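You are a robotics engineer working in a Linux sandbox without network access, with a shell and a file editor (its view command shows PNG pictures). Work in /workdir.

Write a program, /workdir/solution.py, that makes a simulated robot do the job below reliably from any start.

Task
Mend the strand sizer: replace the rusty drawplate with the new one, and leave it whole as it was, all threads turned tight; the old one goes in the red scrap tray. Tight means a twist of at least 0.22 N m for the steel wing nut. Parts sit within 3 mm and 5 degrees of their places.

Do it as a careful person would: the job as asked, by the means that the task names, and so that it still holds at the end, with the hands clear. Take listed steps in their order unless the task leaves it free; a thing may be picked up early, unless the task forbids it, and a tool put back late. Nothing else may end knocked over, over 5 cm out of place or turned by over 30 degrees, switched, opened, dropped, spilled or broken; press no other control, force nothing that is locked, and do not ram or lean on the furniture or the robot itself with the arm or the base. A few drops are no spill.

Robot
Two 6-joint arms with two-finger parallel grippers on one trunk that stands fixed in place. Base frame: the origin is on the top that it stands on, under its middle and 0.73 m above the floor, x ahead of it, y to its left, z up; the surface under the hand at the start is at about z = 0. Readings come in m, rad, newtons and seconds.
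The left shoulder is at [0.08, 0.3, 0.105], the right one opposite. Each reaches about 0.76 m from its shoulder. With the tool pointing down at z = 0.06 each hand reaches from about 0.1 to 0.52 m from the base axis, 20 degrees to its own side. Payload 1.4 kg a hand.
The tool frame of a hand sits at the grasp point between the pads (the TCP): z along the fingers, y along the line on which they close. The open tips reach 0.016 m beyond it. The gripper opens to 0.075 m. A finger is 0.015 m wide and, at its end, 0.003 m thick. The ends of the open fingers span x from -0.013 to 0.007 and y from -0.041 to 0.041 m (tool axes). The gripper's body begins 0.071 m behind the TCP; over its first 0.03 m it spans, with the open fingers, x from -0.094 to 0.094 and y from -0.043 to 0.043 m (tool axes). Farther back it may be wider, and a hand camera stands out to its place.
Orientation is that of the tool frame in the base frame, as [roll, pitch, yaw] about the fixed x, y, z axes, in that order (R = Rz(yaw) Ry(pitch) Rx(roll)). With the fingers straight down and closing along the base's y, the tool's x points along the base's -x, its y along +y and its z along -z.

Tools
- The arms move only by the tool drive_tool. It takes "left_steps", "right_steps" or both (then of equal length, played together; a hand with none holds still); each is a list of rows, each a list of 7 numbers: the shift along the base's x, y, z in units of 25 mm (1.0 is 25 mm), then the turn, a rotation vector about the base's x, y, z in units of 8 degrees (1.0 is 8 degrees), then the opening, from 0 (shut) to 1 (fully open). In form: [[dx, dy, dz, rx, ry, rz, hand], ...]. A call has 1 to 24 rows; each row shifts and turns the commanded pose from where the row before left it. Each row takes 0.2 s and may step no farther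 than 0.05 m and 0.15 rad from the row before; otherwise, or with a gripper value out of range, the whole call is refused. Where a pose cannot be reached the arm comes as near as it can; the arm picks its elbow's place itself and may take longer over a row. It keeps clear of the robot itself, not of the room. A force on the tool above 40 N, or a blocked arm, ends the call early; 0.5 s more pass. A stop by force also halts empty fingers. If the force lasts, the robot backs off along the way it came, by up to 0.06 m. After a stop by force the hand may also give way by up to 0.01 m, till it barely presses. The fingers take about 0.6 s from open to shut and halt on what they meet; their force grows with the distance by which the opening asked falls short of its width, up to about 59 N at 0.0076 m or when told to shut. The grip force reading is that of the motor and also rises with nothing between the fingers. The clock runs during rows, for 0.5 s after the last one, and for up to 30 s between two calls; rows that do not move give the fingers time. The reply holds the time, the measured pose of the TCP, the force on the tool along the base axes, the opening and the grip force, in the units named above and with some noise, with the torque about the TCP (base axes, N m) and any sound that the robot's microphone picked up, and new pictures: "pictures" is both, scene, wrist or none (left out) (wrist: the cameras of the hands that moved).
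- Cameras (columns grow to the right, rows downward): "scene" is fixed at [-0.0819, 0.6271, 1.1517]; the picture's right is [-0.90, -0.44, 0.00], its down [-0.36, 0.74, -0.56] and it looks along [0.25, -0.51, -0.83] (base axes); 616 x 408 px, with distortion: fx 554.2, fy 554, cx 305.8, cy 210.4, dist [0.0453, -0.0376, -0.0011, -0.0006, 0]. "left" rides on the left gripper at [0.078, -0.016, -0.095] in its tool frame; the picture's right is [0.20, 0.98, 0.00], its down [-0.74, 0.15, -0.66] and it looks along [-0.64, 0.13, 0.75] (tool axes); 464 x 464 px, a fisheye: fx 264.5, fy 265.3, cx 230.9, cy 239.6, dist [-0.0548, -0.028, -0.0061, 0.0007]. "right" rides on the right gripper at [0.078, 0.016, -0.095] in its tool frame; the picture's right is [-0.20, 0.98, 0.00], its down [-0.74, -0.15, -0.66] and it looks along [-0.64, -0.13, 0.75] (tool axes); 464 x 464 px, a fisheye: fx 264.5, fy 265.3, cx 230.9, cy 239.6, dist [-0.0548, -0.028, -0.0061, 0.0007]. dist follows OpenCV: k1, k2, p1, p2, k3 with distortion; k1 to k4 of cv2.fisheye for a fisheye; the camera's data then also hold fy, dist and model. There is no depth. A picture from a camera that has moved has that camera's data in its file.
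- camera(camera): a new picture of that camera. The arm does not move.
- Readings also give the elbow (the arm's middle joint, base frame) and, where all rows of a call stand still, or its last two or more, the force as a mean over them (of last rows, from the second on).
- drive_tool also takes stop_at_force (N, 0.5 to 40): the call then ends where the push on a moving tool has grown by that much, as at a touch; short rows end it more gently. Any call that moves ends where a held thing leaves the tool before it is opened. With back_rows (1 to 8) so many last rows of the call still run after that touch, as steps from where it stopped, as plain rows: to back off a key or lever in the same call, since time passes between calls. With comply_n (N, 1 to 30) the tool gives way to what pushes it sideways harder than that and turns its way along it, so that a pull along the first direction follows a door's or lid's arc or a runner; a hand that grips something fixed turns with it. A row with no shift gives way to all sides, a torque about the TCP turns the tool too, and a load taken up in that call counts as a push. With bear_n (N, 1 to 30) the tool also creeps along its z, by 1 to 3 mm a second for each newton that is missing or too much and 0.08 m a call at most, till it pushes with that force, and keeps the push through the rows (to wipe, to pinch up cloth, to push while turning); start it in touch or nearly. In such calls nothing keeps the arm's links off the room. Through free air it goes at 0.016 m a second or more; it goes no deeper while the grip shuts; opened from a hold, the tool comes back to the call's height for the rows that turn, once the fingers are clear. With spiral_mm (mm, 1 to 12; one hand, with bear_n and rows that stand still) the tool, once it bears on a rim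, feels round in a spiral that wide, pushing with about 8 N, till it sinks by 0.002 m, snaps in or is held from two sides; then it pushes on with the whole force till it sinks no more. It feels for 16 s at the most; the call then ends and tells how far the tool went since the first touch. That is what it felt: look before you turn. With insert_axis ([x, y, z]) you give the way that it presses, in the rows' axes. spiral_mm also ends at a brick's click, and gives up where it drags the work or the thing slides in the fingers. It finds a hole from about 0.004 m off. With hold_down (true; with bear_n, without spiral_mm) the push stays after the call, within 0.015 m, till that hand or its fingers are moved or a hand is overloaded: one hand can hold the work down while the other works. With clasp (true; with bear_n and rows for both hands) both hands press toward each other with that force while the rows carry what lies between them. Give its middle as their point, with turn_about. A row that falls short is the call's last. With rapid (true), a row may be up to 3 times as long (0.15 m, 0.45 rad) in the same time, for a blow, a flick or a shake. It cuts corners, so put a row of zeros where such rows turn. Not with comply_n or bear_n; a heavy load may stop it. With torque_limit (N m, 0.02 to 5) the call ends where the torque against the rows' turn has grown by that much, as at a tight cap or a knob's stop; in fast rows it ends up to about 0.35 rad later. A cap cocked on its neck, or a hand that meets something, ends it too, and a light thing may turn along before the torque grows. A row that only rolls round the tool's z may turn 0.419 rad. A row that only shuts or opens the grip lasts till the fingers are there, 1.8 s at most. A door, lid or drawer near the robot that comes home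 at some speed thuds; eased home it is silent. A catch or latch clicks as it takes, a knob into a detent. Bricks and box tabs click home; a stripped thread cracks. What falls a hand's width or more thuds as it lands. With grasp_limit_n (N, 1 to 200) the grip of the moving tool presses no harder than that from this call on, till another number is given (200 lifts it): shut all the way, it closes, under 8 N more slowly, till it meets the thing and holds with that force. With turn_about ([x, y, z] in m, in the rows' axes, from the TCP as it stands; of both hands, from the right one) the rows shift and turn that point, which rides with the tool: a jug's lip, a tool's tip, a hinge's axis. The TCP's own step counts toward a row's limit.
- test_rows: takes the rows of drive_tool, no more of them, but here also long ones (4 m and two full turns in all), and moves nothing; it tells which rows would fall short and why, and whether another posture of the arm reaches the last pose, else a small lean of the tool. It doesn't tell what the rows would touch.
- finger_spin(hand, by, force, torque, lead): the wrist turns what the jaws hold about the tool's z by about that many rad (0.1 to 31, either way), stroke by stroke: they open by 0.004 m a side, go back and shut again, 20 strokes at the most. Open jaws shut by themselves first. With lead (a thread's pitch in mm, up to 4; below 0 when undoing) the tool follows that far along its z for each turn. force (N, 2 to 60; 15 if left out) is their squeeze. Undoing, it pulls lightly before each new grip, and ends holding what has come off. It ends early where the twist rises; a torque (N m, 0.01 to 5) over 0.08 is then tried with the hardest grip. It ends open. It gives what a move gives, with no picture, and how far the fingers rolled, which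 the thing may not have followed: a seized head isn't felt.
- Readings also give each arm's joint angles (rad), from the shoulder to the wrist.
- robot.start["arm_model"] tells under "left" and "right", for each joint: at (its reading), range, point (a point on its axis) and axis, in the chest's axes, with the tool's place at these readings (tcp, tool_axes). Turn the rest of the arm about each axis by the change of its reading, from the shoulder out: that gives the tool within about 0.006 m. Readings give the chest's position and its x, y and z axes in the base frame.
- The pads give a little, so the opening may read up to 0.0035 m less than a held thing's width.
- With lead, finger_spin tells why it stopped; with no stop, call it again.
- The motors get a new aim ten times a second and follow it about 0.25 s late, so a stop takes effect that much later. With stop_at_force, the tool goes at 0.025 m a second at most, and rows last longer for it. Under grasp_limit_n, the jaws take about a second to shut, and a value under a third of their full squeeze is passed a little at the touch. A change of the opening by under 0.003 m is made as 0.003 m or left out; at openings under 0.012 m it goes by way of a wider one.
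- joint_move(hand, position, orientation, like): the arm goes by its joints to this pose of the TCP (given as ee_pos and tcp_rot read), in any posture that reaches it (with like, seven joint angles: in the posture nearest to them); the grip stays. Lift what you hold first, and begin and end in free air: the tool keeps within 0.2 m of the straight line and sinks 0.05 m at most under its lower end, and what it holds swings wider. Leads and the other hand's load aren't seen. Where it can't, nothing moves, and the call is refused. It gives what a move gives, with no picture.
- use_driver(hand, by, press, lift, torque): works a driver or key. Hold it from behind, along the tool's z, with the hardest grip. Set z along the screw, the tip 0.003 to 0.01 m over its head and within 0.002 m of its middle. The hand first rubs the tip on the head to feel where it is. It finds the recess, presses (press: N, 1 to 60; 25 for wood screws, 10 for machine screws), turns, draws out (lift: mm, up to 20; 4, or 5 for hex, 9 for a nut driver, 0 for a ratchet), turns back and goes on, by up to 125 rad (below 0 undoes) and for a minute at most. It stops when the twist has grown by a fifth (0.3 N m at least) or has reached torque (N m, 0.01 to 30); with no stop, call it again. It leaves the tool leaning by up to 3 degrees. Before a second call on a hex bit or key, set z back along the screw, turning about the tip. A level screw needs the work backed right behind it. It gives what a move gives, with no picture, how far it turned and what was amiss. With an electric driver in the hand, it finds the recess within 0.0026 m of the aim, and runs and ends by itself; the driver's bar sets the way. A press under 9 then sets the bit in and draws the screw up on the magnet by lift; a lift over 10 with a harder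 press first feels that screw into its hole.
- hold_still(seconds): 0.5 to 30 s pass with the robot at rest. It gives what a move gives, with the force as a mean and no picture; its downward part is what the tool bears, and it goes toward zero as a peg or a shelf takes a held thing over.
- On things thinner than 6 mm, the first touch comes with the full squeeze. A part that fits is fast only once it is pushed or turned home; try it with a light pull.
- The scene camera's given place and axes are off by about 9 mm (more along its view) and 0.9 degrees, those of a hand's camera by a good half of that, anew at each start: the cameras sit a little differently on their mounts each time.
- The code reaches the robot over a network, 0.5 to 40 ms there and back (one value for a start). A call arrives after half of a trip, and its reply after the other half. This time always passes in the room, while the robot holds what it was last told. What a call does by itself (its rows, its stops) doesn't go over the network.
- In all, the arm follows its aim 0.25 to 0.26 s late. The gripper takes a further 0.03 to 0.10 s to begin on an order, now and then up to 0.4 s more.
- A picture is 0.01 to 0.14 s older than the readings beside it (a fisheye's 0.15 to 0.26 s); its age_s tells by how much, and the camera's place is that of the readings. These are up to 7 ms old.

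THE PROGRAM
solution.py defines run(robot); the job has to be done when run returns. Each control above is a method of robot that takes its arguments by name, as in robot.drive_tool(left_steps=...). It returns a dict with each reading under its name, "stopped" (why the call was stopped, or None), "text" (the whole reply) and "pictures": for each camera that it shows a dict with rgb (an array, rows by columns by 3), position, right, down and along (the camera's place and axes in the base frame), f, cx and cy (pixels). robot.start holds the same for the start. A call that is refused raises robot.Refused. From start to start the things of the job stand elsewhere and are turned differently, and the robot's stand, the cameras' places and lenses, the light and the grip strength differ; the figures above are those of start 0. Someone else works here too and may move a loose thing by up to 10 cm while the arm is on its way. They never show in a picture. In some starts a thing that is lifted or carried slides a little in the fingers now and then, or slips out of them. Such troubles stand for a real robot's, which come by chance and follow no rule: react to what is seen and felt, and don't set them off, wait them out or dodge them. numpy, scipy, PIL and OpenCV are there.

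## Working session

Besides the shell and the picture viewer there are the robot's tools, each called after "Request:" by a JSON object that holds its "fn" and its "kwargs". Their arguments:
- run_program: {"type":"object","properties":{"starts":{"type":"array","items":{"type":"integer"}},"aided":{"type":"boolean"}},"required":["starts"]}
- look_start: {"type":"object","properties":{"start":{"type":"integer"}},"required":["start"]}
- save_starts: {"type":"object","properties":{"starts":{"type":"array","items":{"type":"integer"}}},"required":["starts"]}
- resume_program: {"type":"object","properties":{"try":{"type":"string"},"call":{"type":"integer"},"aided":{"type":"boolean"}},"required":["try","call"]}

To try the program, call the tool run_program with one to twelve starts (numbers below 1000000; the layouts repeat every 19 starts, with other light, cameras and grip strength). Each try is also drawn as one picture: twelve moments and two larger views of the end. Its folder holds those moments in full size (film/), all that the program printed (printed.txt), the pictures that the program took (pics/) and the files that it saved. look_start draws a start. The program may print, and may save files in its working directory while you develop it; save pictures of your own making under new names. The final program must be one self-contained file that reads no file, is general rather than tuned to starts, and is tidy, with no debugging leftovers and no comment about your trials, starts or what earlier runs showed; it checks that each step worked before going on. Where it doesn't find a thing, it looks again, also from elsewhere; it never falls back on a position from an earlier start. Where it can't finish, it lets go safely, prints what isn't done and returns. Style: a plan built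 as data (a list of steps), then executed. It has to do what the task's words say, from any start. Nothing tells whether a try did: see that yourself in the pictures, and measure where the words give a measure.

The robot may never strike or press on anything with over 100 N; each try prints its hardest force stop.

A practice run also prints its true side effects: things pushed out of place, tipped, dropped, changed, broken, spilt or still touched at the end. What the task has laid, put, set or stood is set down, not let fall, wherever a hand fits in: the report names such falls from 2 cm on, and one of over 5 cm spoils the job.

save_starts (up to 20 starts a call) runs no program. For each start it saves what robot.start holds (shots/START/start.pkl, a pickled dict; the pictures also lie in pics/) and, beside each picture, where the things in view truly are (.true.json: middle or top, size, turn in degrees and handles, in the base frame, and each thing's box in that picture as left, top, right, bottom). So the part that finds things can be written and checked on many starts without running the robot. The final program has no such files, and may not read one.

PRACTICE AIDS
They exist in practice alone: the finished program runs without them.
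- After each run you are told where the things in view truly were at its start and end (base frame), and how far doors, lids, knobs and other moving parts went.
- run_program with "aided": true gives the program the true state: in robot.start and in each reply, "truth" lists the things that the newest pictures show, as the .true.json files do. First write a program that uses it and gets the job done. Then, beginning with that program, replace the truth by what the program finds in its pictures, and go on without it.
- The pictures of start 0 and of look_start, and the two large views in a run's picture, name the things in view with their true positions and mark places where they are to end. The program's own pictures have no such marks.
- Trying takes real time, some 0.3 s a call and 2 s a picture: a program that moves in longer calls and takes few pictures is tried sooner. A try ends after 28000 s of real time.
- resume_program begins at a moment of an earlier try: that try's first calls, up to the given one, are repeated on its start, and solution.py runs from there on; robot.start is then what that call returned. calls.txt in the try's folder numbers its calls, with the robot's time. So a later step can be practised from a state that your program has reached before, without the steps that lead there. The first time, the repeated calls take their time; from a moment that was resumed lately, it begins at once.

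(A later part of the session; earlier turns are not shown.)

```bash
cd /workdir/runs/003_start3; ls . pics film; head -c 5000 printed.txt | cut -c1-700; cat calls.txt | head -20
```

```text
.:
calls.txt
film
film.png
log.pkl
pics
printed.txt
solution.py

film:
00_0s.png
01_8s.png
02_8s.png
03_13s.png
04_19s.png
05_19s.png
06_24s.png
07_24s.png
08_31s.png
09_39s.png
10_39s.png
11_39s.png

pics:
000_left.json
000_left.png
000_right.json
000_right.png
000_scene.json
000_scene.png
001_right.json
001_right.png
002_right.json
002_right.png
003_right.json
003_right.png
004_right.json
004_right.png
006_right.json
006_right.png
007_right.json
007_right.png
009_right.json
009_right.png
010_right.json
010_right.png
011_right.json
011_right.png
013_right.json
013_right.png
014_right.json
014_right.png
016_right.json
016_right.png
017_left.json
017_left.png
018_left.json
018_left.png
020_left.json
020_left.png
021_left.json
021_left.png
022_left.json
022_left.png
/workdir/runs/003_start3 ['.link', 'solution.py', 'printed.txt', 'pics'] 2 True
['Refused', 'start']
[{'name': 'new drawplate', 'centre': [0.23, -0.29, 0.034], 'size': [0.11, 0.003, 0.055], 'yaw': -90.0, 'tilt': 0, 'foot_top_z': [0.006, 0.061]}, {'name': 'green clamp bar', 'centre': [0.23, -0.04, 0.088], 'size': [0.184, 0.034, 0.016], 'yaw': -90.0, 'tilt': 0, 'foot_top_z': [0.08, 0.096]}, {'name': 'brass collar', 'centre': [0.23, 0.034, 0.103], 'size': [0.021, 0.022, 0.014], 'yaw': -90.0, 'tilt': 0, 'foot_top_z': [0.096, 0.11]}, {'name': 'brass collar', 'centre': [0.23, -0.114, 0.103], 'size': [0.021, 0.022, 0.014], 'yaw': -90.0, 'tilt': 0, 'foot_top_z': [0.096, 0.11]}, {'name': 'steel wing nut', 'centre': [0.23, 0.034, 0.122], 'size': [0.049, 0.019, 0.023], 'yaw': -90.0, 'tilt': 0, 'foot_t
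right cmd [ 0.3  -0.3   0.22] err mm [ 52.2   1.3 -49.1] deg [ 0.21 -0.17  0.03] F [1.3, -0.3, 1.5] None t 1.2 3.7 [0.002, 0.262, 0.0, 1.344, 1.531, 1.567, 0.002]
clock: 1.2
left_ee_pos: [0.3993, 0.2975, 0.1207]
left_tcp_rot: [-3.138, 0.005, 3.141]
left_wrist_force: [0.9, -0.7, -0.6]
left_ft_torque: [-0.03, 0.03, -0.04]
left_finger_gap: 0.0749
left_finger_force: 0.0
left_joint angles: [0.005, 0.431, 0.0, 1.314, 1.389, 1.567, 0.005]
left_elbow: [0.19, 0.2991, 0.3451]
right_ee_pos: [0.3522, -0.2987, 0.1709]
right_tcp_rot: [3.138, 0.003, -3.141]
right_wrist_force: [1.3, -0.3, 1.5]
right_ft_torque: [0.0, 0.02, -0.03]
right_finger_gap: 0.0749
right_finger_force: 0.0
right_joint angles: [0.002, 0.262, 0.0, 1.344, 1.531, 1.567, 0.002]
right_elbow: [0.148, -0.3001, 0.36]
right hand out of reach, approached as far as the arm can: row 3 (row 3: joint 4 at its end (1 is at the shoulder); short by 0.017 m and 0.0 rad)
right joints allow a turn about the tool's z of: [2.094, -2.094]
chest position: [0.0002, -0.0, 0.1052]
chest axes: [[1.0, 0.0, 0.0], [0.0, 1.0, 0.0], [0.0, 0.0, 1.0]]
right cmd [ 0.27 -0.15  0.22] err mm [ 52.6  -7.1 -49.5] deg [ 0.61 -0.44 -1.72] F [-2.3, -1.1, -1.3] None t 2.9 5.0 [0.496, 0.281, 0.0, 1.319, 1.527, 1.566, 0.002]
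right cmd [ 0.27 -0.04  0.2 ] err mm [ 52.3  -7.4 -49.7] deg [ 0.37 -0.63 -1.41] F [-1.7, -1.3, -0.9] None t 4.8 5.3 [0.688, 0.501, 0.0, 1.091, 1.536, 1.573, 0.712]
right cmd [ 0.23 -0.04  0.2 ] err mm [ 50.9  -8.7 -50.4] deg [ 0.51 -0.04 -2.07] F [1.0, 1.0, 0.7] None t 8.3 8.9 [0.923, 0.386, 0.0, 1.264, 1.487, 1.566, -0.611]
right cmd [ 0.23  -0.114  0.17 ] err mm [ 52.3  -6.2 -49.9] deg [ 0.63 -0.33 -1.79] F [1.6, 0.3, 2.0] None t 9.9 7.3 [0.784, 0.159, 0.0, 1.672, 1.3, 1.567, -0.756]
right cmd [ 0.23  -0.114  0.16 ] err mm [ 51.2  -7.6 -49.9] deg [ 0.31 -0.52 -1.29] F [0.6, 0.4, -0.1] None t 13.4 12.2 [0.59, 0.171, 0.0, 1.696, 1.265, 1.573, 0.613]
right cmd [ 0.2  -0.04  0.16] err mm [ 51.3  -6.6 -50.4] deg [ 0.72 -0.58 -1.43] F [0.6, 1.0, 0.7] None t 14.9 5.0 [0.965, 0.07, 0.0, 1.801, 1.056, 1.862, 0.962]
right cmd [ 0.2  -0.04  0.22] err mm [ 52.   -7.3 -49.7] deg [ 0.19 -0.81 -1.69] F [-1.5, -0.8, -0.6] None t 16.4 4.9 [0.82, 0.29, 0.0, 1.309, 1.531, 1.578, 0.85]
right cmd [ 0.23 -0.29  0.22] err mm [ 51.3 -10.3 -50.3] deg [-0.1 -0.8 -1.7] F [-0.8, -0.6, -0.5] None t 19.2 5.8 [-0.005, -0.026, 0.0, 1.672, 1.484, 1.573, 0.024]
right cmd [ 0.23 -0.29  0.1 ] err mm [ 50.9  -8.5 -50.2] deg [-0.1  -0.69 -1.58] F [0.3, -0.4, 0.9] None t 20.9 4.8 [0.002, 0.007, 0.0, 2.119, 1.002, 1.573, 0.028]
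right cmd [ 0.23 -0.29  0.1 ] err mm [ 51.4  -7.7 -49.7] deg [ 0.63 -0.05 -2.07] F [0.2, 0.4, -0.3] None t 24.4 8.6 [0.197, -0.127, 0.0, 2.243, 1.023, 1.56, -1.337]
right cmd [ 0.23 -0.29  0.2 ] err mm [ 52.3  -8.4 -51.1] deg [ 0.03 -0.57 -1.47] F [-1.1, -0.4, -0.4] None t 27.9 7.8 [0.002, -0.03, 0.0, 1.759, 1.401, 1.571, 0.028]
left cmd [0.3  0.3  0.22] err mm [ 46.2  -1.1 -46.9] deg [-0.21 -0.29  0.09] F [0.2, 0.2, 0.6] None t 29.1 3.8 [0.002, 0.237, 0.0, 1.365, 1.534, 1.567, 0.003]
left cmd [0.25 0.22 0.2 ] err mm [ 44.2  -1.5 -47.4] deg [-0.36  0.01  0.17] F [1.5, -0.5, -0.3] None t 31.0 5.0 [0.36, 0.075, 0.0, 1.637, 1.428, 1.564, -0.161]
left cmd [0.23  0.034 0.2  ] err mm [ 45.8  -1.2 -49. ] deg [-0.52  0.2   0.3 ] F [-1.1, 1.7, -0.6] None t 33.7 7.8 [0.96, 0.428, 0.0, 1.197, 1.511, 1.56
1 1.2 s drive_tool
2 2.9 s drive_tool
3 4.8 s drive_tool
4 8.3 s drive_tool
5 9.9 s drive_tool
6 13.4 s drive_tool
7 14.9 s drive_tool
8 16.4 s drive_tool
9 19.2 s drive_tool
10 20.9 s drive_tool
11 24.4 s drive_tool
12 27.9 s drive_tool
13 29.1 s drive_tool
14 31.0 s drive_tool
15 33.7 s drive_tool
16 35.0 s drive_tool
17 38.5 s drive_tool
```

View /workdir/runs/003_start3/film.png

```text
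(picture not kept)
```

```bash
cd /workdir; cat > sheet.py <<'EOF'
import cv2, numpy as np, sys
def sheet(files,out,cols=3,scale=1.0,crop=None,label=True):
    ims=[]
    for f in files:
        im=cv2.imread(f) if isinstance(f,str) else f
        if crop: im=im[crop[1]:crop[3],crop[0]:crop[2]]
        im=cv2.resize(im,None,fx=scale,fy=scale,interpolation=cv2.INTER_CUBIC)
        if isinstance(f,str) and label: cv2.putText(im,f.split('/')[-1][:-4],(3,14),0,0.5,(0,255,255),1)
        ims.append(im)
    H=max(i.shape[0] for i in ims); W=max(i.shape[1] for i in ims)
    ims=[cv2.copyMakeBorder(i,0,H-i.shape[0],0,W-i.shape[1],0) for i in ims]
    cols=min(cols,len(ims))
    while len(ims)%cols: ims.append(np.zeros_like(ims[0]))
    cv2.imwrite(out,np.vstack([np.hstack(ims[i:i+cols]) for i in range(0,len(ims),cols)]))
if __name__=='__main__':
    sheet(sys.argv[4:],sys.argv[1],int(sys.argv[2]),float(sys.argv[3]))
EOF
p=runs/003_start3/pics; python3 sheet.py tmp/a.png 3 1.3 $p/003_right.png $p/004_right.png $p/006_right.png $p/007_right.png $p/009_right.png $p/010_right.png
cat > kin.py <<'EOF'
import numpy as np, pickle
from scipy.spatial.transform import Rotation as Rot
from scipy.optimize import least_squares
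d=pickle.load(open('/workdir/shots/0/start.pkl','rb'))
M=d['arm_model']
def fk(h,q,M=M):
    m=M[h]; R=np.eye(3); t=np.zeros(3)
    for i in range(7):
        a=np.array(m['axis'][i]); 
        if not a.any(): continue
        a=a/np.linalg.norm(a); p=np.array(m['point'][i])
        Ri=Rot.from_rotvec(a*(q[i]-m['at'][i])).as_matrix()
        t=t+R@(p-Ri@p); R=R@Ri
    return R@np.array(m['tcp'])+t+[0,0,0.105], R@np.array(m['tool_axes']).T
if __name__=='__main__':
    for r in np.arange(0.10,0.58,0.03):
        # highest and lowest tool-down z at radius r from joint 1
        out=[]
        for z in np.arange(0.0,0.30,0.004):
            def f(x):
                p,R=fk('right',[0,x[0],0,x[1],x[2],np.pi/2,0]); return [p[0]-0.06-r,p[2]-z,R[0,2]*0.3]
            s=least_squares(f,[0.2,1.6,1.2],bounds=([-1.53,0.04,-1.536],[2.05,3.05,1.536]))
            if s.cost<1e-8: out.append(z)
        print(round(r,2),(round(min(out),3),round(max(out),3)) if out else None)
EOF
python3 kin.py
```

```text
0.1 (np.float64(0.0), np.float64(0.148))
0.13 (np.float64(0.0), np.float64(0.16))
0.16 (np.float64(0.0), np.float64(0.172))
0.19 (np.float64(0.0), np.float64(0.176))
0.22 (np.float64(0.0), np.float64(0.18))
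0.25 (np.float64(0.0), np.float64(0.176))
0.28 (np.float64(0.0), np.float64(0.172))
0.31 (np.float64(0.0), np.float64(0.164))
0.34 (np.float64(0.0), np.float64(0.152))
0.37 (np.float64(0.0), np.float64(0.132))
0.4 (np.float64(0.0), np.float64(0.112))
0.43 (np.float64(0.0), np.float64(0.08))
0.46 (np.float64(0.0), np.float64(0.032))
0.49 None
0.52 None
0.55 None
```

View /workdir/tmp/a.png

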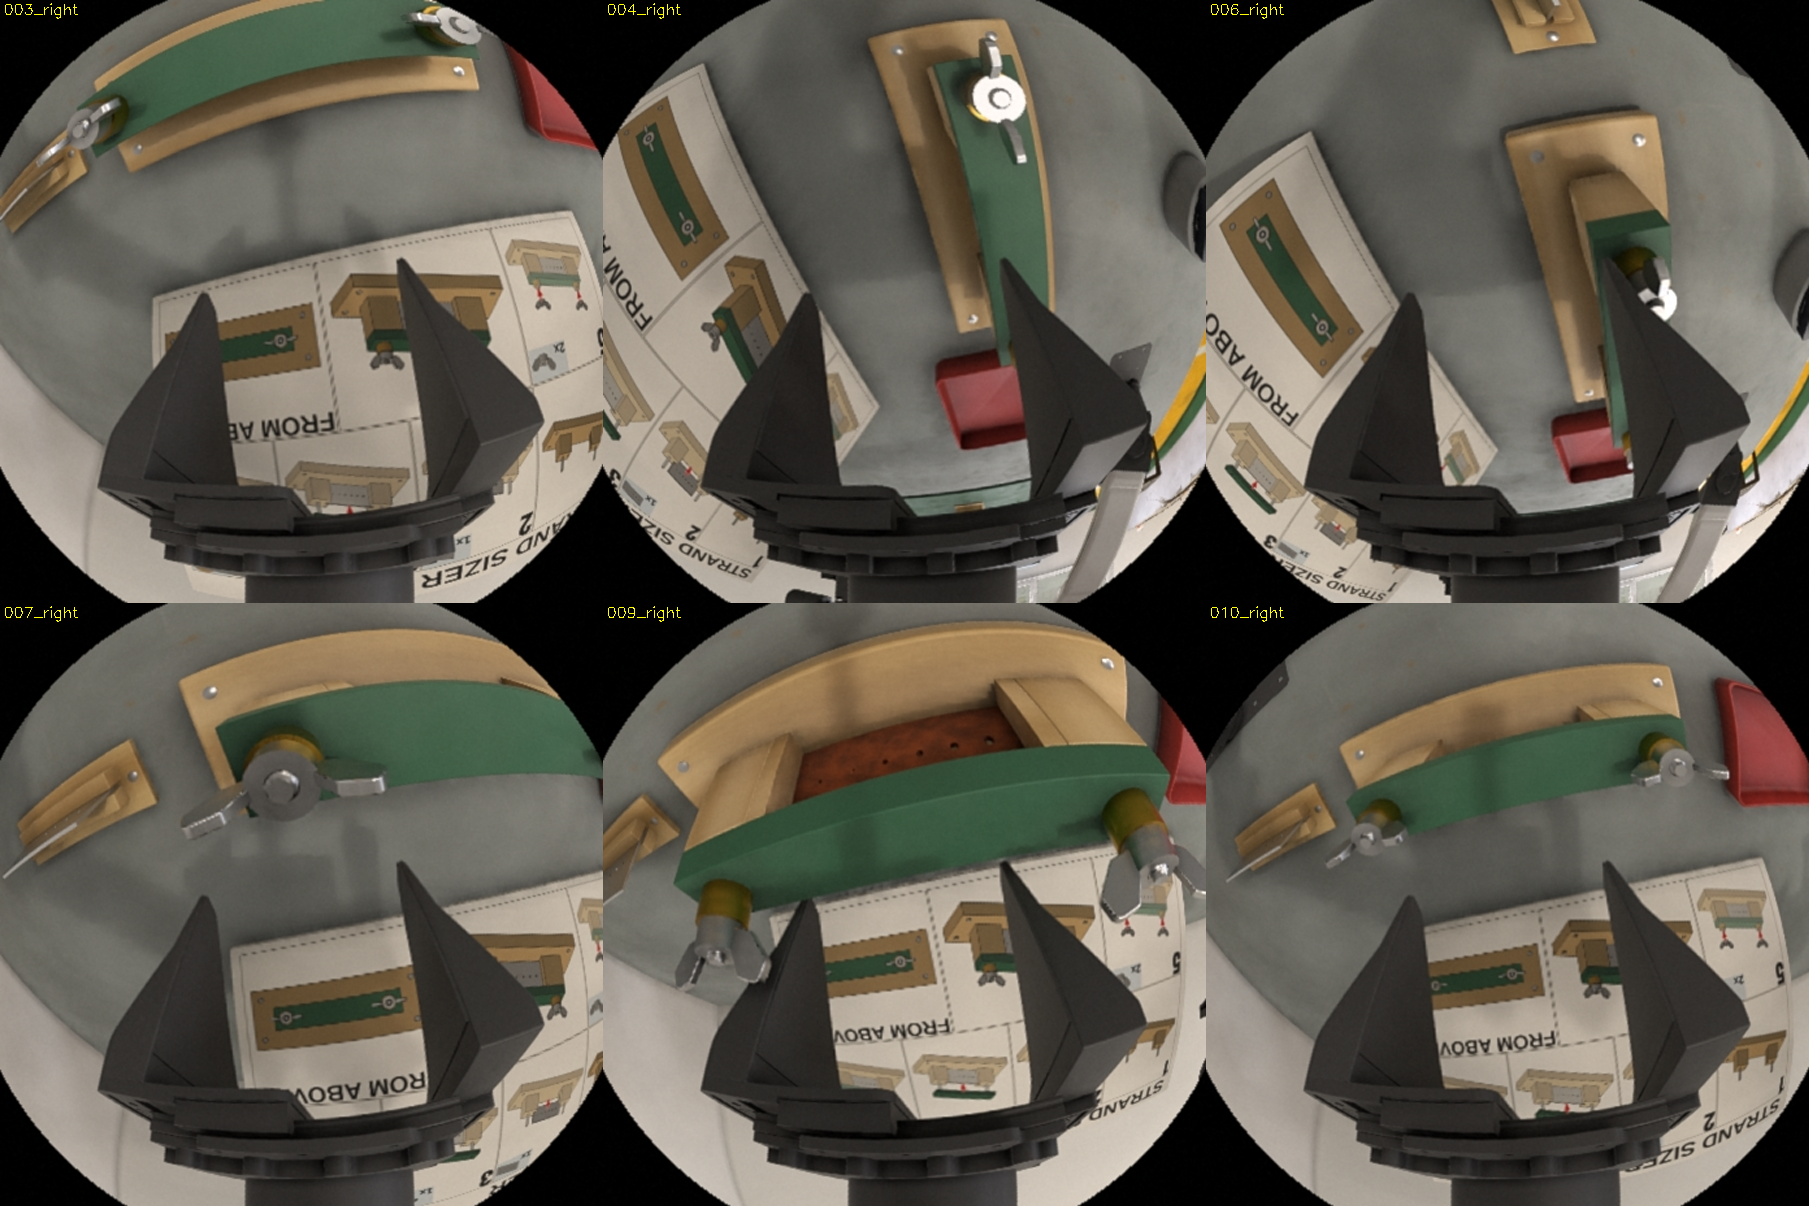

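```bash
cd /workdir; python3 -c "
import pickle
L=pickle.load(open('runs/003_start3/log.pkl','rb'))
for i,r in enumerate(L):
    print(i,[l for l in r['text'].split('\n') if not l.startswith(('left_','right_','chest','clock','right joints','left joints'))])
print(L[1].keys()); print(L[1]['truth'][:2])
"; p=runs/003_start3/pics; python3 - <<'EOF'
import cv2,sys
sys.path.insert(0,'/workdir')
from sheet import sheet
p='/workdir/runs/003_start3/pics/'
a=cv2.imread(p+'007_right.png')[60:220,130:310]; b=cv2.imread(p+'009_right.png')[170:330,20:200]; c=cv2.imread(p+'009_right.png')[110:270,284:464]; d=cv2.imread(p+'009_right.png')[30:190,140:320]
sheet([a,b,c,d],'/workdir/tmp/a.png',2,4)
EOF
python3 sheet.py tmp/b.png 3 1.0 $p/013_right.png $p/014_right.png $p/018_left.png $p/020_left.png $p/021_left.png $p/022_left.png
```

```text
0 ['right hand out of reach, approached as far as the arm can: row 3 (row 3: joint 4 at its end (1 is at the shoulder); short by 0.017 m and 0.0 rad)']
1 ['right hand out of reach, approached as far as the arm can: row 6 (row 6: joint 4 at its end (1 is at the shoulder); short by 0.009 m and 0.035 rad)']
2 []
3 []
4 []
5 []
6 []
7 []
8 []
9 []
10 []
11 []
12 ['left hand out of reach, approached as far as the arm can: row 3 (row 3: joint 4 at its end (1 is at the shoulder); short by 0.011 m and 0.0 rad)']
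13 []
14 []
15 ['stops so far: 1, the hardest at 53 N', 'stopped in row 3 (left hand): the force on the tool passed its limit at 53 N (the readings are from after the stop); the commanded pose is now the measured one']
16 ['stops so far: 1, the hardest at 53 N']
dict_keys(['stopped', 'text', 'clock', 'left_ee_pos', 'left_tcp_rot', 'left_wrist_force', 'left_ft_torque', 'left_finger_gap', 'left_finger_force', 'left_joint angles', 'left_elbow', 'right_ee_pos', 'right_tcp_rot', 'right_wrist_force', 'right_ft_torque', 'right_finger_gap', 'right_finger_force', 'right_joint angles', 'right_elbow', 'right hand out of reach, approached as far as the arm can', "right joints allow a turn about the tool's z of", 'chest position', 'chest axes', 'truth', 'pictures'])
[{'name': 'new drawplate', 'centre': [0.23, -0.29, 0.034], 'size': [0.11, 0.003, 0.055], 'yaw': -90.0, 'tilt': 0, 'foot_top_z': [0.006, 0.061]}, {'name': 'green clamp bar', 'centre': [0.23, -0.04, 0.088], 'size': [0.184, 0.034, 0.016], 'yaw': -90.0, 'tilt': 0, 'foot_top_z': [0.08, 0.096]}]
```

View /workdir/tmp/a.png

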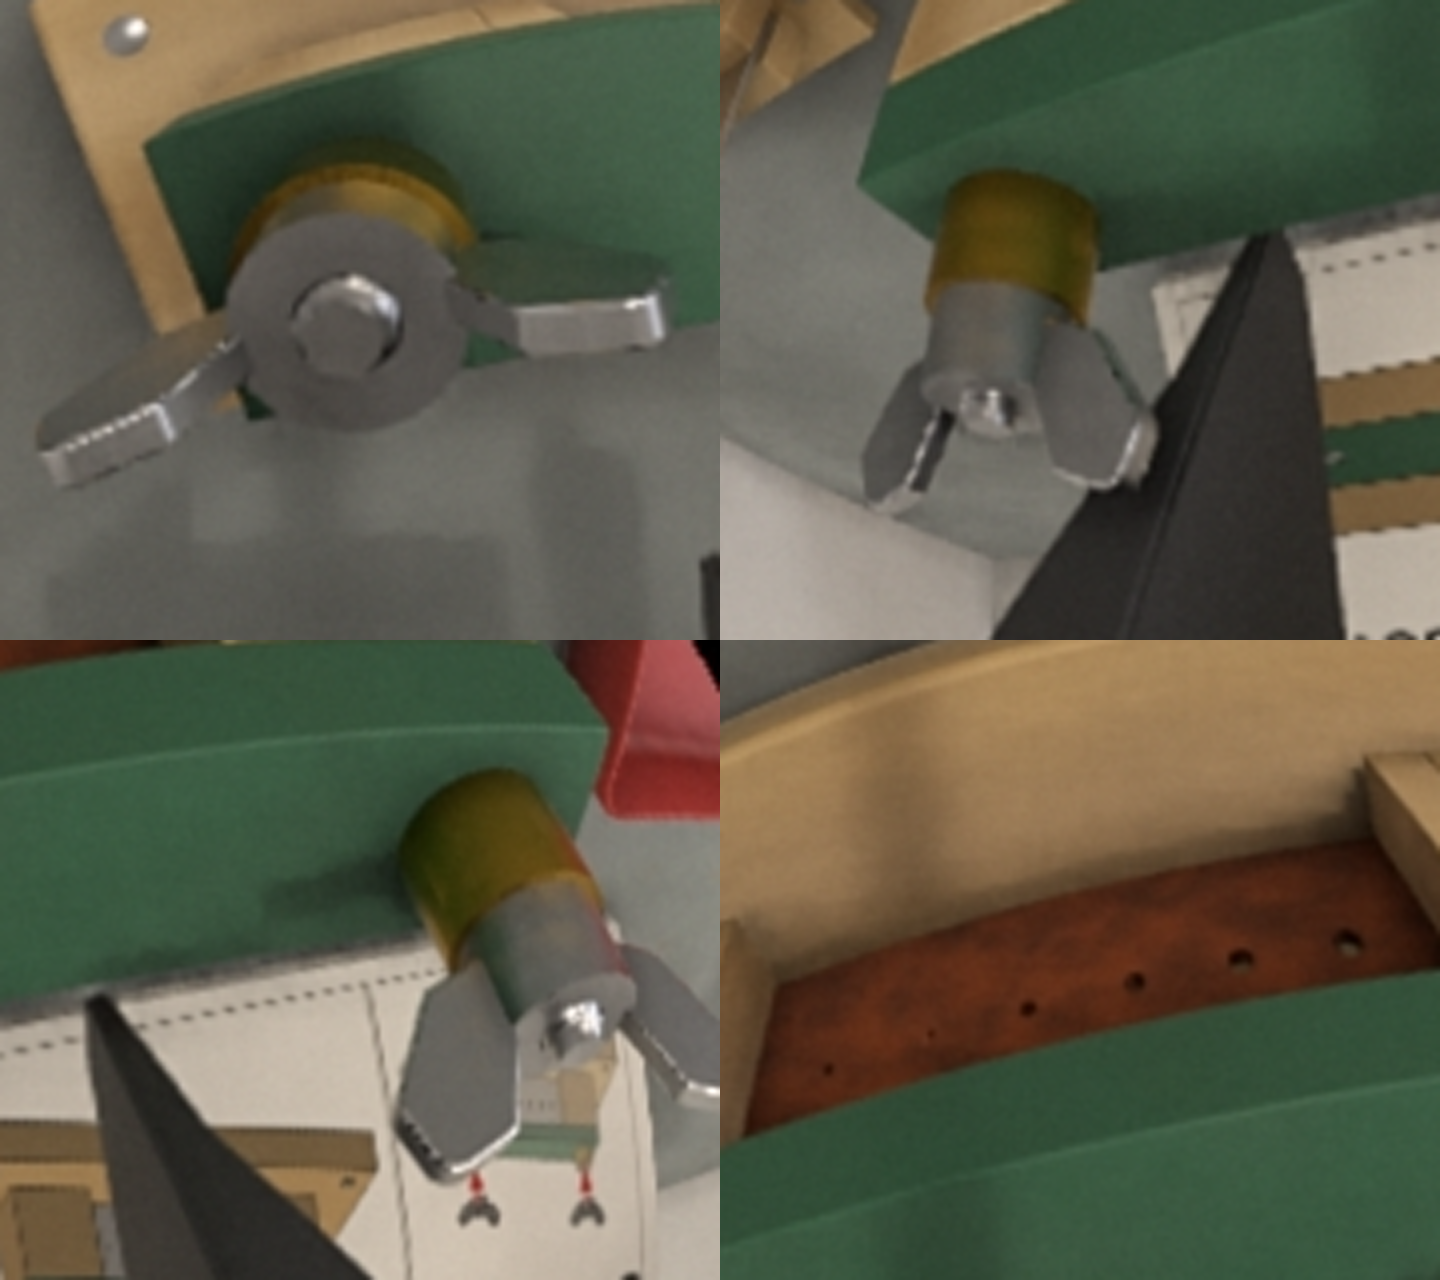

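View /workdir/tmp/b.png

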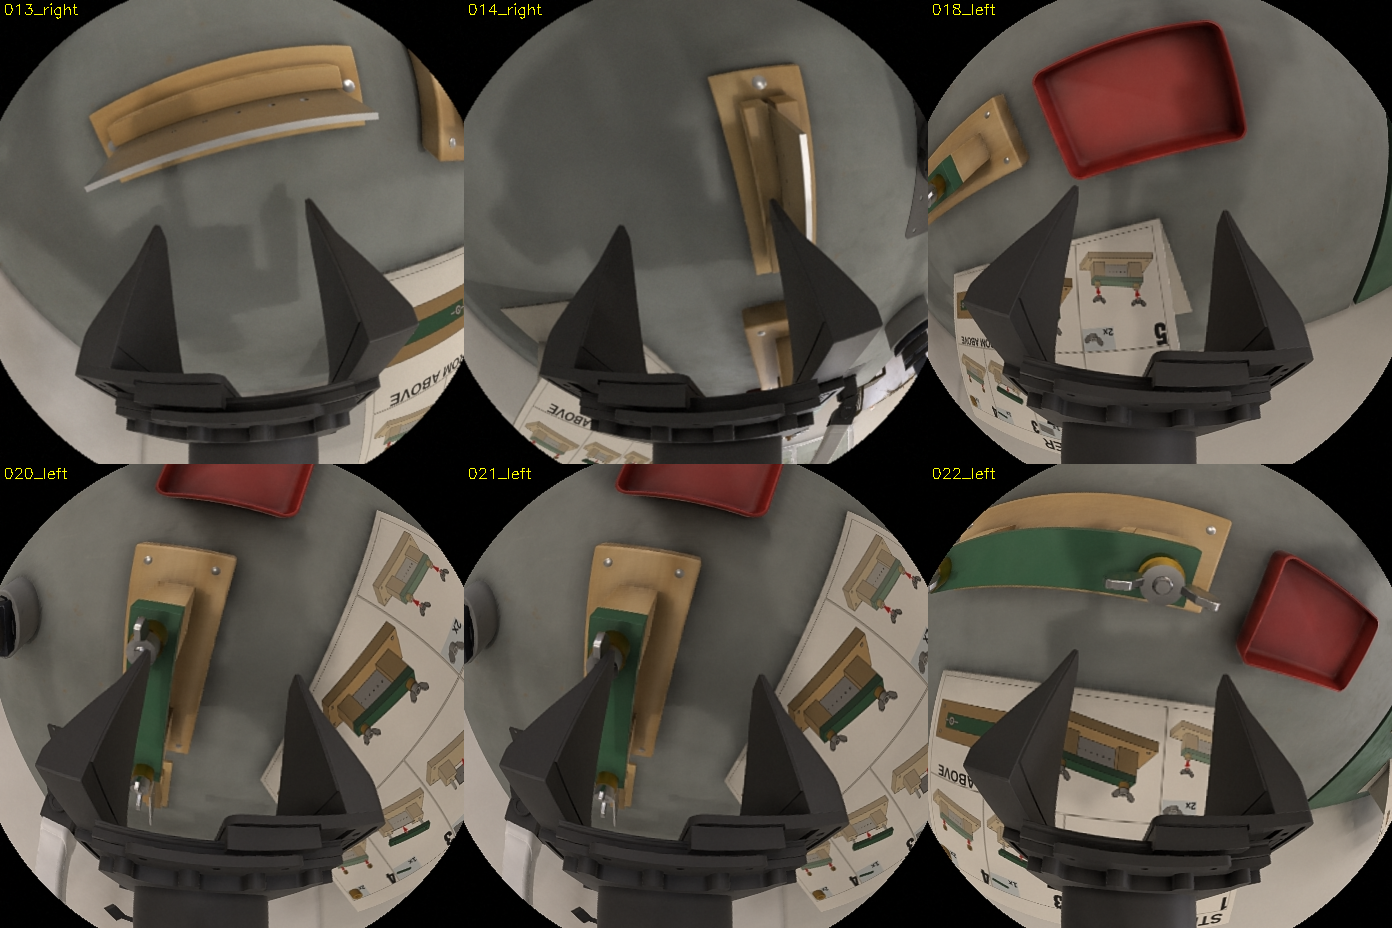

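```bash
cd /workdir
cat > dev0.py <<'EOF'
import numpy as np, pickle, os, time, sys
from scipy.spatial.transform import Rotation as Rot
LOG=[]
def rv(v): return Rot.from_rotvec(v).as_matrix()
def logR(R): return Rot.from_matrix(R).as_rotvec()
def down(yaw,lean=0,az=None):
    """yaw: direction the camera looks in; lean: fingers lean toward az."""
    az=np.radians(yaw if az is None else az)
    return rv(np.radians(lean)*np.array([np.sin(az),-np.cos(az),0]))@rv([0,0,np.radians(yaw)])@np.diag([-1.,1,-1])
def pose(r,h): return np.array(r[h+'_ee_pos']),Rot.from_euler('xyz',r[h+'_tcp_rot']).as_matrix()
class Kin:
    def __init__(s,m):
        k=[0,1,3,4,5,6]
        s.at=np.array(m['at'])[k]; s.rng=np.array(m['range'])[k]; s.pt=np.array(m['point'])[k]+[0,0,.105]
        s.ax=np.array(m['axis'])[k]; s.ax/=np.linalg.norm(s.ax,axis=1)[:,None]
        s.tcp=np.array(m['tcp'])+[0,0,.105]; s.R=Rot.from_matrix(np.array(m['tool_axes']).T).as_matrix()
    def fk(s,q):
        R=np.eye(3);t=np.zeros(3);A=[];P=[]
        Rs=Rot.from_rotvec(s.ax*(q-s.at)[:,None]).as_matrix()
        for i in range(6):
            A.append(R@s.ax[i]);P.append(R@s.pt[i]+t)
            t=t+R@(s.pt[i]-Rs[i]@s.pt[i]);R=R@Rs[i]
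        p=R@s.tcp+t;A=np.array(A)
        return p,R@s.R,np.vstack([np.cross(A,p-np.array(P)).T,A.T])
    def ik(s,p,R,q):
        q=np.array(q,float)
        for _ in range(40):
            p0,R0,J=s.fk(q);e=np.r_[p-p0,logR(R@R0.T)]
            if abs(e).max()<1e-5:break
            d=np.linalg.solve(J.T@J+1e-6*np.eye(6),J.T@e);q+=d*min(1,.4/abs(d).max())
        return q,(min((q-s.rng[:,0]).min(),(s.rng[:,1]-q).min()) if abs(e).max()<1e-4 else -9)
class Dev:
    def __init__(s,robot):
        s.robot=robot;s.r=robot.start;s.g={'left':1.,'right':1.}
        am=robot.start.get('arm_model') or pickle.load(open('/workdir/shots/0/start.pkl','rb'))['arm_model']
        s.kin={h:Kin(am[h]) for h in s.g};LOG.append(robot.start)
    def q(s,h): return np.array(s.r[h+'_joint angles'])[[0,1,3,4,5,6]]
    def note(s,r,tag=''):
        s.r=r;r['tag']=tag;LOG.append(r)
        extra=[l for l in r['text'].split('\n') if not l.startswith(('left_','right_','chest','clock','right joints','left joints','stops so'))]
        if extra: print('   !',extra)
    def go(s,h,p,R,g=None,pic=True,step=0.04,tag='',**kw):
        if g is not None:s.g[h]=g
        p0,R0=pose(s.r,h);d=np.array(p)-p0;w=logR(R@R0.T)
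        n=max(1,int(np.ceil(max(np.linalg.norm(d)/step,np.linalg.norm(w)/0.14))))
        q=s.q(h)
        for i in range(1,n+1):
            q,m=s.kin[h].ik(p0+d*i/n,rv(w*i/n)@R0,q)
            if m<0.0: print('UNREACHABLE',h,p,i,n,np.round(q,2));return False
        rows=[list(d/n/0.025)+list(np.degrees(w)/n/8)+[s.g[h]]]*n
        if pic: rows+=[[0,0,0,0,0,0,s.g[h]]]*2
        t=time.time()
        while rows:
            s.note(s.robot.drive_tool(**{h+'_steps':rows[:24]},**({'pictures':'wrist'} if pic and len(rows)<=24 else {}),**kw),tag);rows=rows[24:]
        pm,Rm=pose(s.r,h)
        print(len(LOG)-1,h,np.round(p,3),'err',np.round((pm-p)*1000,1),np.round(np.degrees(logR(Rm@R.T)),1),'F',s.r[h+'_wrist_force'],'t',s.r['clock'],round(time.time()-t,1))
        return True
    def save(s): pickle.dump(LOG,open('log.pkl','wb'))
EOF
cat > solution.py <<'EOF'
import sys; sys.path.insert(0,'/workdir')
from dev0 import *
def run(robot):
    D=Dev(robot); go=D.go
    for h,s in (('right',1),('left',-1)):
        def P(x,y,z): return [x,-0.04+s*y if s>0 else -0.0+s*y,z]
        go(h,[0.30,-0.3*s,0.15],down(0,5),pic=False)
        for g in (1,0.7,0.4,0.15,0): go(h,[0.30,-0.3*s,0.15],down(0,5),g=g,tag='finger')
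        go(h,[0.26,-0.25*s,0.19],down(30*s,15),g=1,pic=False)
        az=50*s
        go(h,P(0.23,-0.074,0.175),down(az,8,az),tag='v')
        for y in (-60,-20,20,60,100): go(h,P(0.23,-0.074,0.175),down(az+y*s,8,az),tag='roll')
        go(h,P(0.23,-0.074,0.175),down(az,8,az),tag='v')
        go(h,P(0.23,0.0,0.18),down(90*s,20,az),tag='v')
        go(h,P(0.23,0.0,0.18),down(0,20,az),tag='v')
        go(h,P(0.17,0.0,0.17),down(0,20,az),tag='v')
        go(h,P(0.13,-0.03,0.12),down(0,10,az),tag='v')
        go(h,P(0.13,-0.05,0.07),down(10*s,0,az),tag='v')
        go(h,P(0.13,-0.10,0.07),down(45*s,0,az),tag='v')
        go(h,P(0.13,-0.10,0.15),down(45*s,10,az),tag='v')
        go(h,P(0.20,-0.15,0.16),down(70*s,10,az),tag='v')
        if s>0:
            go(h,[0.23,-0.29,0.13],down(90,0),tag='v')
            go(h,[0.22,-0.29,0.11],down(0,0),tag='v')
            go(h,[0.2,-0.29,0.11],down(0,15),tag='v')
        go(h,[0.27,-0.33*s,0.15],down(0,5),pic=False)
    D.save()
EOF
```

```text
(no output)
```

Request:
{"fn": "run_program", "kwargs": {"starts": [3,12]}}

```text
start 3: the program ran to its end; ended at 87 s after 49 calls; force stops 0; side effects: none; picture: runs/004_start3/film.png
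truly, at the start (base frame, m): new drawplate middle [0.23, -0.29, 0.034], turned -90.0 degrees; green clamp bar middle [0.23, -0.04, 0.088], turned -90.0 degrees; brass collar middle [0.23, 0.034, 0.103], turned -90.0 degrees; brass collar middle [0.23, -0.114, 0.103], turned -90.0 degrees; steel wing nut middle [0.23, 0.034, 0.122], turned -90.0 degrees; steel wing nut middle [0.23, -0.114, 0.122], turned -90.0 degrees; rusty drawplate middle [0.23, -0.04, 0.052], turned -90.0 degrees; sizer scrap top [0.25, 0.22, 0.004], turned -90.0 degrees; red scrap tray middle [0.25, 0.22, 0.015], turned -90.0 degrees; leaflet middle [0.49, -0.01, 0.133], turned -89.0 degrees; narrow key stave middle [0.335, 0.72, 0.073], turned 180.0 degrees
truly, at the end (base frame, m): new drawplate middle [0.23, -0.29, 0.034], turned -90.0 degrees; green clamp bar middle [0.23, -0.04, 0.088], turned -90.0 degrees; brass collar middle [0.23, 0.034, 0.103], turned -90.0 degrees; brass collar middle [0.23, -0.114, 0.103], turned -90.0 degrees; steel wing nut middle [0.23, 0.034, 0.122], turned -90.0 degrees; steel wing nut middle [0.23, -0.114, 0.122], turned -38.0 degrees; rusty drawplate middle [0.23, -0.04, 0.052], turned -90.0 degrees; sizer scrap top [0.25, 0.22, 0.004], turned -90.0 degrees; red scrap tray middle [0.25, 0.22, 0.015], turned -90.0 degrees; leaflet middle [0.49, -0.01, 0.133], turned -89.0 degrees
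4] [ 0.2  0.3 -0.3] F [-0.4, -0.5, 0.4] t 40.4 4.7
24 right [ 0.22 -0.29  0.11] err [ 0.2 -1.3 -1.3] [-0.6  0.6  0.6] F [0.3, 0.2, 0.0] t 43.8 8.9
25 right [ 0.2  -0.29  0.11] err [-0.2  1.4  0.5] [ 0.3 -0.3 -0. ] F [0.8, 0.2, 0.1] t 45.1 5.1
26 right [ 0.27 -0.33  0.15] err [-0.6 -0.4 -0.6] [ 0.   0.  -0.2] F [-2.1, 1.1, -2.4] t 46.2 2.4
27 left [0.3  0.3  0.15] err [ 0.3 -1.5 -0.7] [0.  0.3 0.1] F [0.8, 0.3, 0.6] t 47.3 2.2
28 left [0.3  0.3  0.15] err [-1.3  1.1  0.2] [ 0.  -0.2  0.3] F [0.4, -0.9, -0.9] t 48.4 4.1
29 left [0.3  0.3  0.15] err [ 0.4  0.2 -0.1] [ 0.  -0.2 -0.2] F [-0.7, 1.1, 0.2] t 49.6 3.8
30 left [0.3  0.3  0.15] err [-0.4  0.2 -0.1] [-0.2  0.  -0.1] F [-0.7, -0.9, -0.5] t 50.7 4.3
31 left [0.3  0.3  0.15] err [ 1.3 -1.2  1.1] [ 0.1  0.2 -0.2] F [-1.4, 0.4, -2.2] t 51.8 3.8
32 left [0.3  0.3  0.15] err [-0.3  0.7 -0.4] [0.1 0.3 0.3] F [1.0, -0.6, 1.6] t 52.9 4.1
33 left [0.26 0.25 0.19] err [1.  1.5 0.9] [-0.1 -0.2  0. ] F [-0.1, 0.2, -0.8] t 54.2 3.1
34 left [0.23  0.074 0.175] err [-0.8 -1.  -2.9] [-0.4 -0.  -0.2] F [-0.8, -0.1, -0.3] t 56.2 6.3
35 left [0.23  0.074 0.175] err [0.6 0.1 1. ] [ 0.4  0.2 -0.1] F [-0.2, -0.8, 0.6] t 58.7 7.6
36 left [0.23  0.074 0.175] err [-0.9 -0.9  0.7] [-0.2  0.3  0.4] F [-0.5, 0.7, -0.7] t 60.6 5.6
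37 left [0.23  0.074 0.175] err [ 0.8 -0.5  0.2] [-0.  -0.  -0.1] F [0.6, -1.0, 0.6] t 62.7 5.9
38 left [0.23  0.074 0.175] err [-0.8  1.2  0. ] [-0.1  0.4  0.1] F [1.0, -0.5, 1.0] t 64.7 5.4
39 left [0.23  0.074 0.175] err [-0.3 -0.3  0.3] [-0.  -0.1 -0.2] F [0.1, -0.4, -0.6] t 66.8 5.4
40 left [0.23  0.074 0.175] err [0.3 0.2 0.2] [ 0.2 -0.1 -0.2] F [-0.6, -0.1, 0.4] t 70.3 7.4
41 left [ 0.23 -0.    0.18] err [-0.6  0.   0.2] [0.  0.1 0.3] F [0.6, -0.7, -0.1] t 72.4 5.9
42 left [ 0.23 -0.    0.18] err [ 1.5 -0.1 -0.8] [ 0.2 -0.3 -0.4] F [-0.5, -1.3, 1.1] t 75.8 8.2
43 left [ 0.17 -0.    0.17] err [-1.2  0.9  0.4] [-0.2  0.3 -0.1] F [0.4, -0.5, 0.0] t 77.1 4.1
44 left [0.13 0.03 0.12] err [ 2.  -1.5  1.3] [ 0.1 -0.3  0.1] F [0.0, 0.1, 0.9] t 78.4 3.8
45 left [0.13 0.05 0.07] err [-1.4  0.5 -0.4] [ 0.2 -0.   0.1] F [-1.0, 0.2, 0.4] t 79.7 3.9
46 left [0.13 0.1  0.07] err [ 0.3 -0.6 -1.3] [0.  0.1 0.4] F [0.1, -1.2, -0.1] t 81.7 4.5
47 left [0.13 0.1  0.15] err [ 1.7 -0.3  0.9] [-0.4  0.  -0.3] F [0.3, -0.1, -1.1] t 83.2 3.6
48 left [0.2  0.15 0.16] err [-2.4 -0.3 -0.8] [ 0.3 -0.3  0.2] F [-0.3, 0.7, -1.4] t 84.9 3.5
49 left [0.27 0.33 0.15] err [0.6 1.1 0.3] [ 0.   0.2 -0.4] F [1.0, -0.6, 0.2] t 87.2 3.2

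start 12: the program ran to its end; ended at 88 s after 49 calls; force stops 0; side effects: none; picture: runs/004_start12/film.png
truly, at the start (base frame, m): new drawplate middle [0.23, -0.29, 0.034], turned -90.0 degrees; green clamp bar middle [0.23, -0.04, 0.088], turned -90.0 degrees; brass collar middle [0.23, 0.034, 0.103], turned -90.0 degrees; brass collar middle [0.23, -0.114, 0.103], turned -90.0 degrees; steel wing nut middle [0.23, 0.034, 0.122], turned -90.0 degrees; steel wing nut middle [0.23, -0.114, 0.122], turned -90.0 degrees; rusty drawplate middle [0.23, -0.04, 0.052], turned -90.0 degrees; sizer scrap top [0.25, 0.22, 0.004], turned -90.0 degrees; leaflet middle [0.49, -0.154, 0.133], turned -70.0 degrees; red scrap tray middle [0.25, 0.22, 0.015], turned -90.0 degrees; narrow key stave middle [0.335, 0.72, 0.073], turned 180.0 degrees
truly, at the end (base frame, m): new drawplate middle [0.23, -0.29, 0.034], turned -90.0 degrees; green clamp bar middle [0.23, -0.04, 0.088], turned -90.0 degrees; brass collar middle [0.23, 0.034, 0.103], turned -90.0 degrees; brass collar middle [0.23, -0.114, 0.103], turned -90.0 degrees; steel wing nut middle [0.23, 0.034, 0.122], turned -87.0 degrees; steel wing nut middle [0.23, -0.114, 0.122], turned -51.0 degrees; rusty drawplate middle [0.23, -0.04, 0.052], turned -90.0 degrees; sizer scrap top [0.25, 0.22, 0.004], turned -90.0 degrees; red scrap tray middle [0.25, 0.22, 0.015], turned -90.0 degrees; leaflet middle [0.49, -0.154, 0.133], turned -70.0 degrees
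.   0.1] F [1.1, 0.6, 1.0] t 40.1 4.5
24 right [ 0.22 -0.29  0.11] err [ 0.  -0.1 -0.9] [0.  0.6 0.5] F [0.4, 0.4, 0.2] t 43.5 8.2
25 right [ 0.2  -0.29  0.11] err [-0.2  0.1  0.4] [ 0.1 -0.3 -0.4] F [1.0, -0.2, 0.4] t 44.9 4.6
26 right [ 0.27 -0.33  0.15] err [ 1.5  1.3 -1.2] [ 0.1 -0.2 -0.1] F [-2.2, 1.2, -0.6] t 46.0 3.2
27 left [0.3  0.3  0.15] err [ 1.4  1.2 -1. ] [-0.1  0.4 -0.2] F [1.2, 0.2, 1.1] t 47.1 2.4
28 left [0.3  0.3  0.15] err [-0.7  0.6  0.3] [-0.1 -0.2  0.2] F [1.3, 0.4, -0.1] t 48.3 3.7
29 left [0.3  0.3  0.15] err [-0.2  0.1  0.3] [-0.1 -0.2  0.1] F [-1.2, 0.9, -0.1] t 49.4 3.9
30 left [0.3  0.3  0.15] err [ 0.5 -1.4  0.5] [-0.  0. -0.] F [-1.5, 0.0, -1.2] t 50.6 4.3
31 left [0.3  0.3  0.15] err [-0.3 -0.4 -0.4] [-0.  -0.   0.2] F [0.5, -0.6, 0.5] t 51.7 3.9
32 left [0.3  0.3  0.15] err [-0.3 -0.4 -0.4] [ 0.   0.  -0.1] F [0.6, -0.3, -0.2] t 52.9 4.3
33 left [0.26 0.25 0.19] err [ 0.7  0.3 -0.2] [ 0.2 -0.   0.1] F [1.2, -0.1, 0.0] t 54.3 3.7
34 left [0.23  0.074 0.175] err [ 0.7  0.6 -1.2] [-0.  -0.2 -0.3] F [-0.8, 1.2, -0.7] t 56.3 6.0
35 left [0.23  0.074 0.175] err [-1.2 -0.5  0.5] [ 0.  -0.  -0.1] F [-0.2, -1.0, -0.4] t 58.8 7.7
36 left [0.23  0.074 0.175] err [-1.2 -1.2  0.5] [-0.   0.   0.5] F [-0.1, 0.0, -1.2] t 60.8 5.1
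37 left [0.23  0.074 0.175] err [ 0.9  0.3 -0.6] [-0.2  0.2 -0.1] F [-0.8, -1.0, 0.1] t 62.9 5.5
38 left [0.23  0.074 0.175] err [ 0.3  0.  -0.1] [ 0.3 -0.1 -0.1] F [-0.5, 0.1, 0.0] t 64.9 5.5
39 left [0.23  0.074 0.175] err [-0.5 -0.3  0.9] [-0.2 -0.1  0.1] F [0.1, -0.3, -0.3] t 66.8 5.9
40 left [0.23  0.074 0.175] err [-0.6  0.5 -0.5] [-0.  -0.1 -0.5] F [0.0, -0.7, 0.3] t 70.4 9.0
41 left [ 0.23 -0.    0.18] err [-1.   0.4 -0.6] [0.1 0.1 0.6] F [0.0, 0.4, 0.3] t 72.5 4.6
42 left [ 0.23 -0.    0.18] err [ 0.9  0.4 -0.9] [ 0.1 -0.3 -0.2] F [-0.2, -0.9, 0.7] t 75.9 8.3
43 left [ 0.17 -0.    0.17] err [-0.9  1.5 -0.2] [-0.1  0.2 -0.2] F [0.0, -1.7, 0.4] t 77.2 4.4
44 left [0.13 0.03 0.12] err [ 1.9 -0.6  0.2] [ 0.2 -0.4  0.3] F [0.1, -0.7, 1.0] t 78.6 3.4
45 left [0.13 0.05 0.07] err [-1.   1.4  1.1] [-0.4  0.2 -0. ] F [-1.1, -0.2, 4.0] t 79.9 5.8
46 left [0.13 0.1  0.07] err [ 1.3 -2.8 -0.4] [ 0.5 -0.1  0.1] F [0.4, -0.4, 0.2] t 81.9 6.4
47 left [0.13 0.1  0.15] err [-0.5 -0.5 -0.1] [-0.1 -0.1 -0.1] F [0.2, 0.2, -0.7] t 83.4 3.7
48 left [0.2  0.15 0.16] err [-0.3 -0.6 -1.1] [-0.1  0.1 -0. ] F [0.9, -1.1, 0.9] t 85.2 4.2
49 left [0.27 0.33 0.15] err [-0.2  1.3  0.8] [ 0.1 -0.1 -0.5] F [-1.8, -1.0, -0.7] t 87.5 4.7
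```

```bash
cd /workdir; cat > vis0.py <<'EOF'
import numpy as np, cv2
from scipy.spatial.transform import Rotation as Rot
def rv(v): return Rot.from_rotvec(v).as_matrix()
def logR(R): return Rot.from_matrix(R).as_rotvec()
def T(R=None,p=None):
    M=np.eye(4)
    if R is not None:M[:3,:3]=R
    if p is not None:M[:3,3]=p
    return M
def inv(M): return T(M[:3,:3].T,-M[:3,:3].T@M[:3,3])
def app(M,P): return np.asarray(P)@M[:3,:3].T+M[:3,3]
def expT(x): return T(rv(x[3:]),x[:3])
def logT(M): return np.r_[M[:3,3],logR(M[:3,:3])]
def campose(c): return T(Rot.from_matrix(np.c_[c['right'],c['down'],c['along']]).as_matrix(),c['position'])
def toolpose(r,h): return T(Rot.from_euler('xyz',r[h+'_tcp_rot']).as_matrix(),r[h+'_ee_pos'])
def proj(c,X):
    X=np.asarray(X,float);k=c['dist'];rho=np.hypot(X[...,0],X[...,1])+1e-12
    if c['model']=='fisheye':
        t=np.minimum(np.arctan2(rho,X[...,2]),1.3);t2=t*t
        s=t*(1+t2*(k[0]+t2*(k[1]+t2*(k[2]+t2*k[3]))))/rho
        x,y=X[...,0]*s,X[...,1]*s
    else:
        x,y=X[...,0]/X[...,2],X[...,1]/X[...,2];r2=np.minimum(x*x+y*y,1);s=1+r2*(k[0]+r2*(k[1]+r2*k[4]))
        x,y=x*s+2*k[2]*x*y+k[3]*(r2+2*x*x),y*s+k[2]*(r2+2*y*y)+2*k[3]*x*y
    return np.stack([x*c['f']+c['cx'],y*c['fy']+c['cy']],-1)
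def rays(c,uv):
    uv=np.asarray(uv,float);K=np.array([[c['f'],0,c['cx']],[0,c['fy'],c['cy']],[0,0,1.]])
    f=cv2.fisheye.undistortPoints if c['model']=='fisheye' else cv2.undistortPoints
    n=f(uv.reshape(-1,1,2),K,np.array(c['dist'],float)).reshape(-1,2)
    d=np.c_[n,np.ones(len(n))];return (d/np.linalg.norm(d,axis=1)[:,None]).reshape(uv.shape[:-1]+(3,))
def box_edges(lo,hi):
    E=[]
    for a in range(3):
        b,c=(a+1)%3,(a+2)%3
        for u in (lo[b],hi[b]):
            for v in (lo[c],hi[c]):
                p=np.zeros(3);q=np.zeros(3);p[a],q[a]=lo[a],hi[a];p[b]=q[b]=u;p[c]=q[c]=v;E.append((p,q))
    return E
def draw(im,c,Tc,E,col=(255,0,255),s=1):
    for p,q in E:
        uv=proj(c,app(inv(Tc),np.linspace(p,q,20)))
        cv2.polylines(im,[np.round(((uv+.5)*s-.5)*16).astype(np.int32)],False,col,1,cv2.LINE_AA,4)
EOF
python3 - <<'EOF'
import pickle,sys
sys.path.insert(0,'/workdir')
from vis0 import *
from sheet import sheet
L=pickle.load(open('/workdir/runs/004_start3/log.pkl','rb'))
print([(i,r.get('tag')) for i,r in enumerate(L) if r.get('pictures')])
ims=[]
for i in (8,15,16,17,18,19,20,22,23):
    c=L[i]['pictures']['right']; im=c['rgb'][...,::-1].copy()
    Tc=T(p=[-.23,.04,0])@campose(c)
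    im=cv2.resize(im,None,fx=1.3,fy=1.3,interpolation=cv2.INTER_CUBIC)
    draw(im,c,Tc,box_edges([-.017,-.092,.08],[.017,.092,.096])+box_edges([-.045,-.12,0],[.045,.12,.024]),s=1.3)
    cv2.putText(im,str(i),(3,20),0,.7,(0,255,255),2);ims.append(im)
sheet(ims,'/workdir/tmp/a.png',3)
EOF
```

```text
[(0, None), (2, 'finger'), (3, 'finger'), (4, 'finger'), (5, 'finger'), (6, 'finger'), (8, 'v'), (9, 'roll'), (10, 'roll'), (11, 'roll'), (12, 'roll'), (13, 'roll'), (14, 'v'), (15, 'v'), (16, 'v'), (17, 'v'), (18, 'v'), (19, 'v'), (20, 'v'), (21, 'v'), (22, 'v'), (23, 'v'), (24, 'v'), (25, 'v'), (28, 'finger'), (29, 'finger'), (30, 'finger'), (31, 'finger'), (32, 'finger'), (34, 'v'), (35, 'roll'), (36, 'roll'), (37, 'roll'), (38, 'roll'), (39, 'roll'), (40, 'v'), (41, 'v'), (42, 'v'), (43, 'v'), (44, 'v'), (45, 'v'), (46, 'v'), (47, 'v'), (48, 'v')]
```

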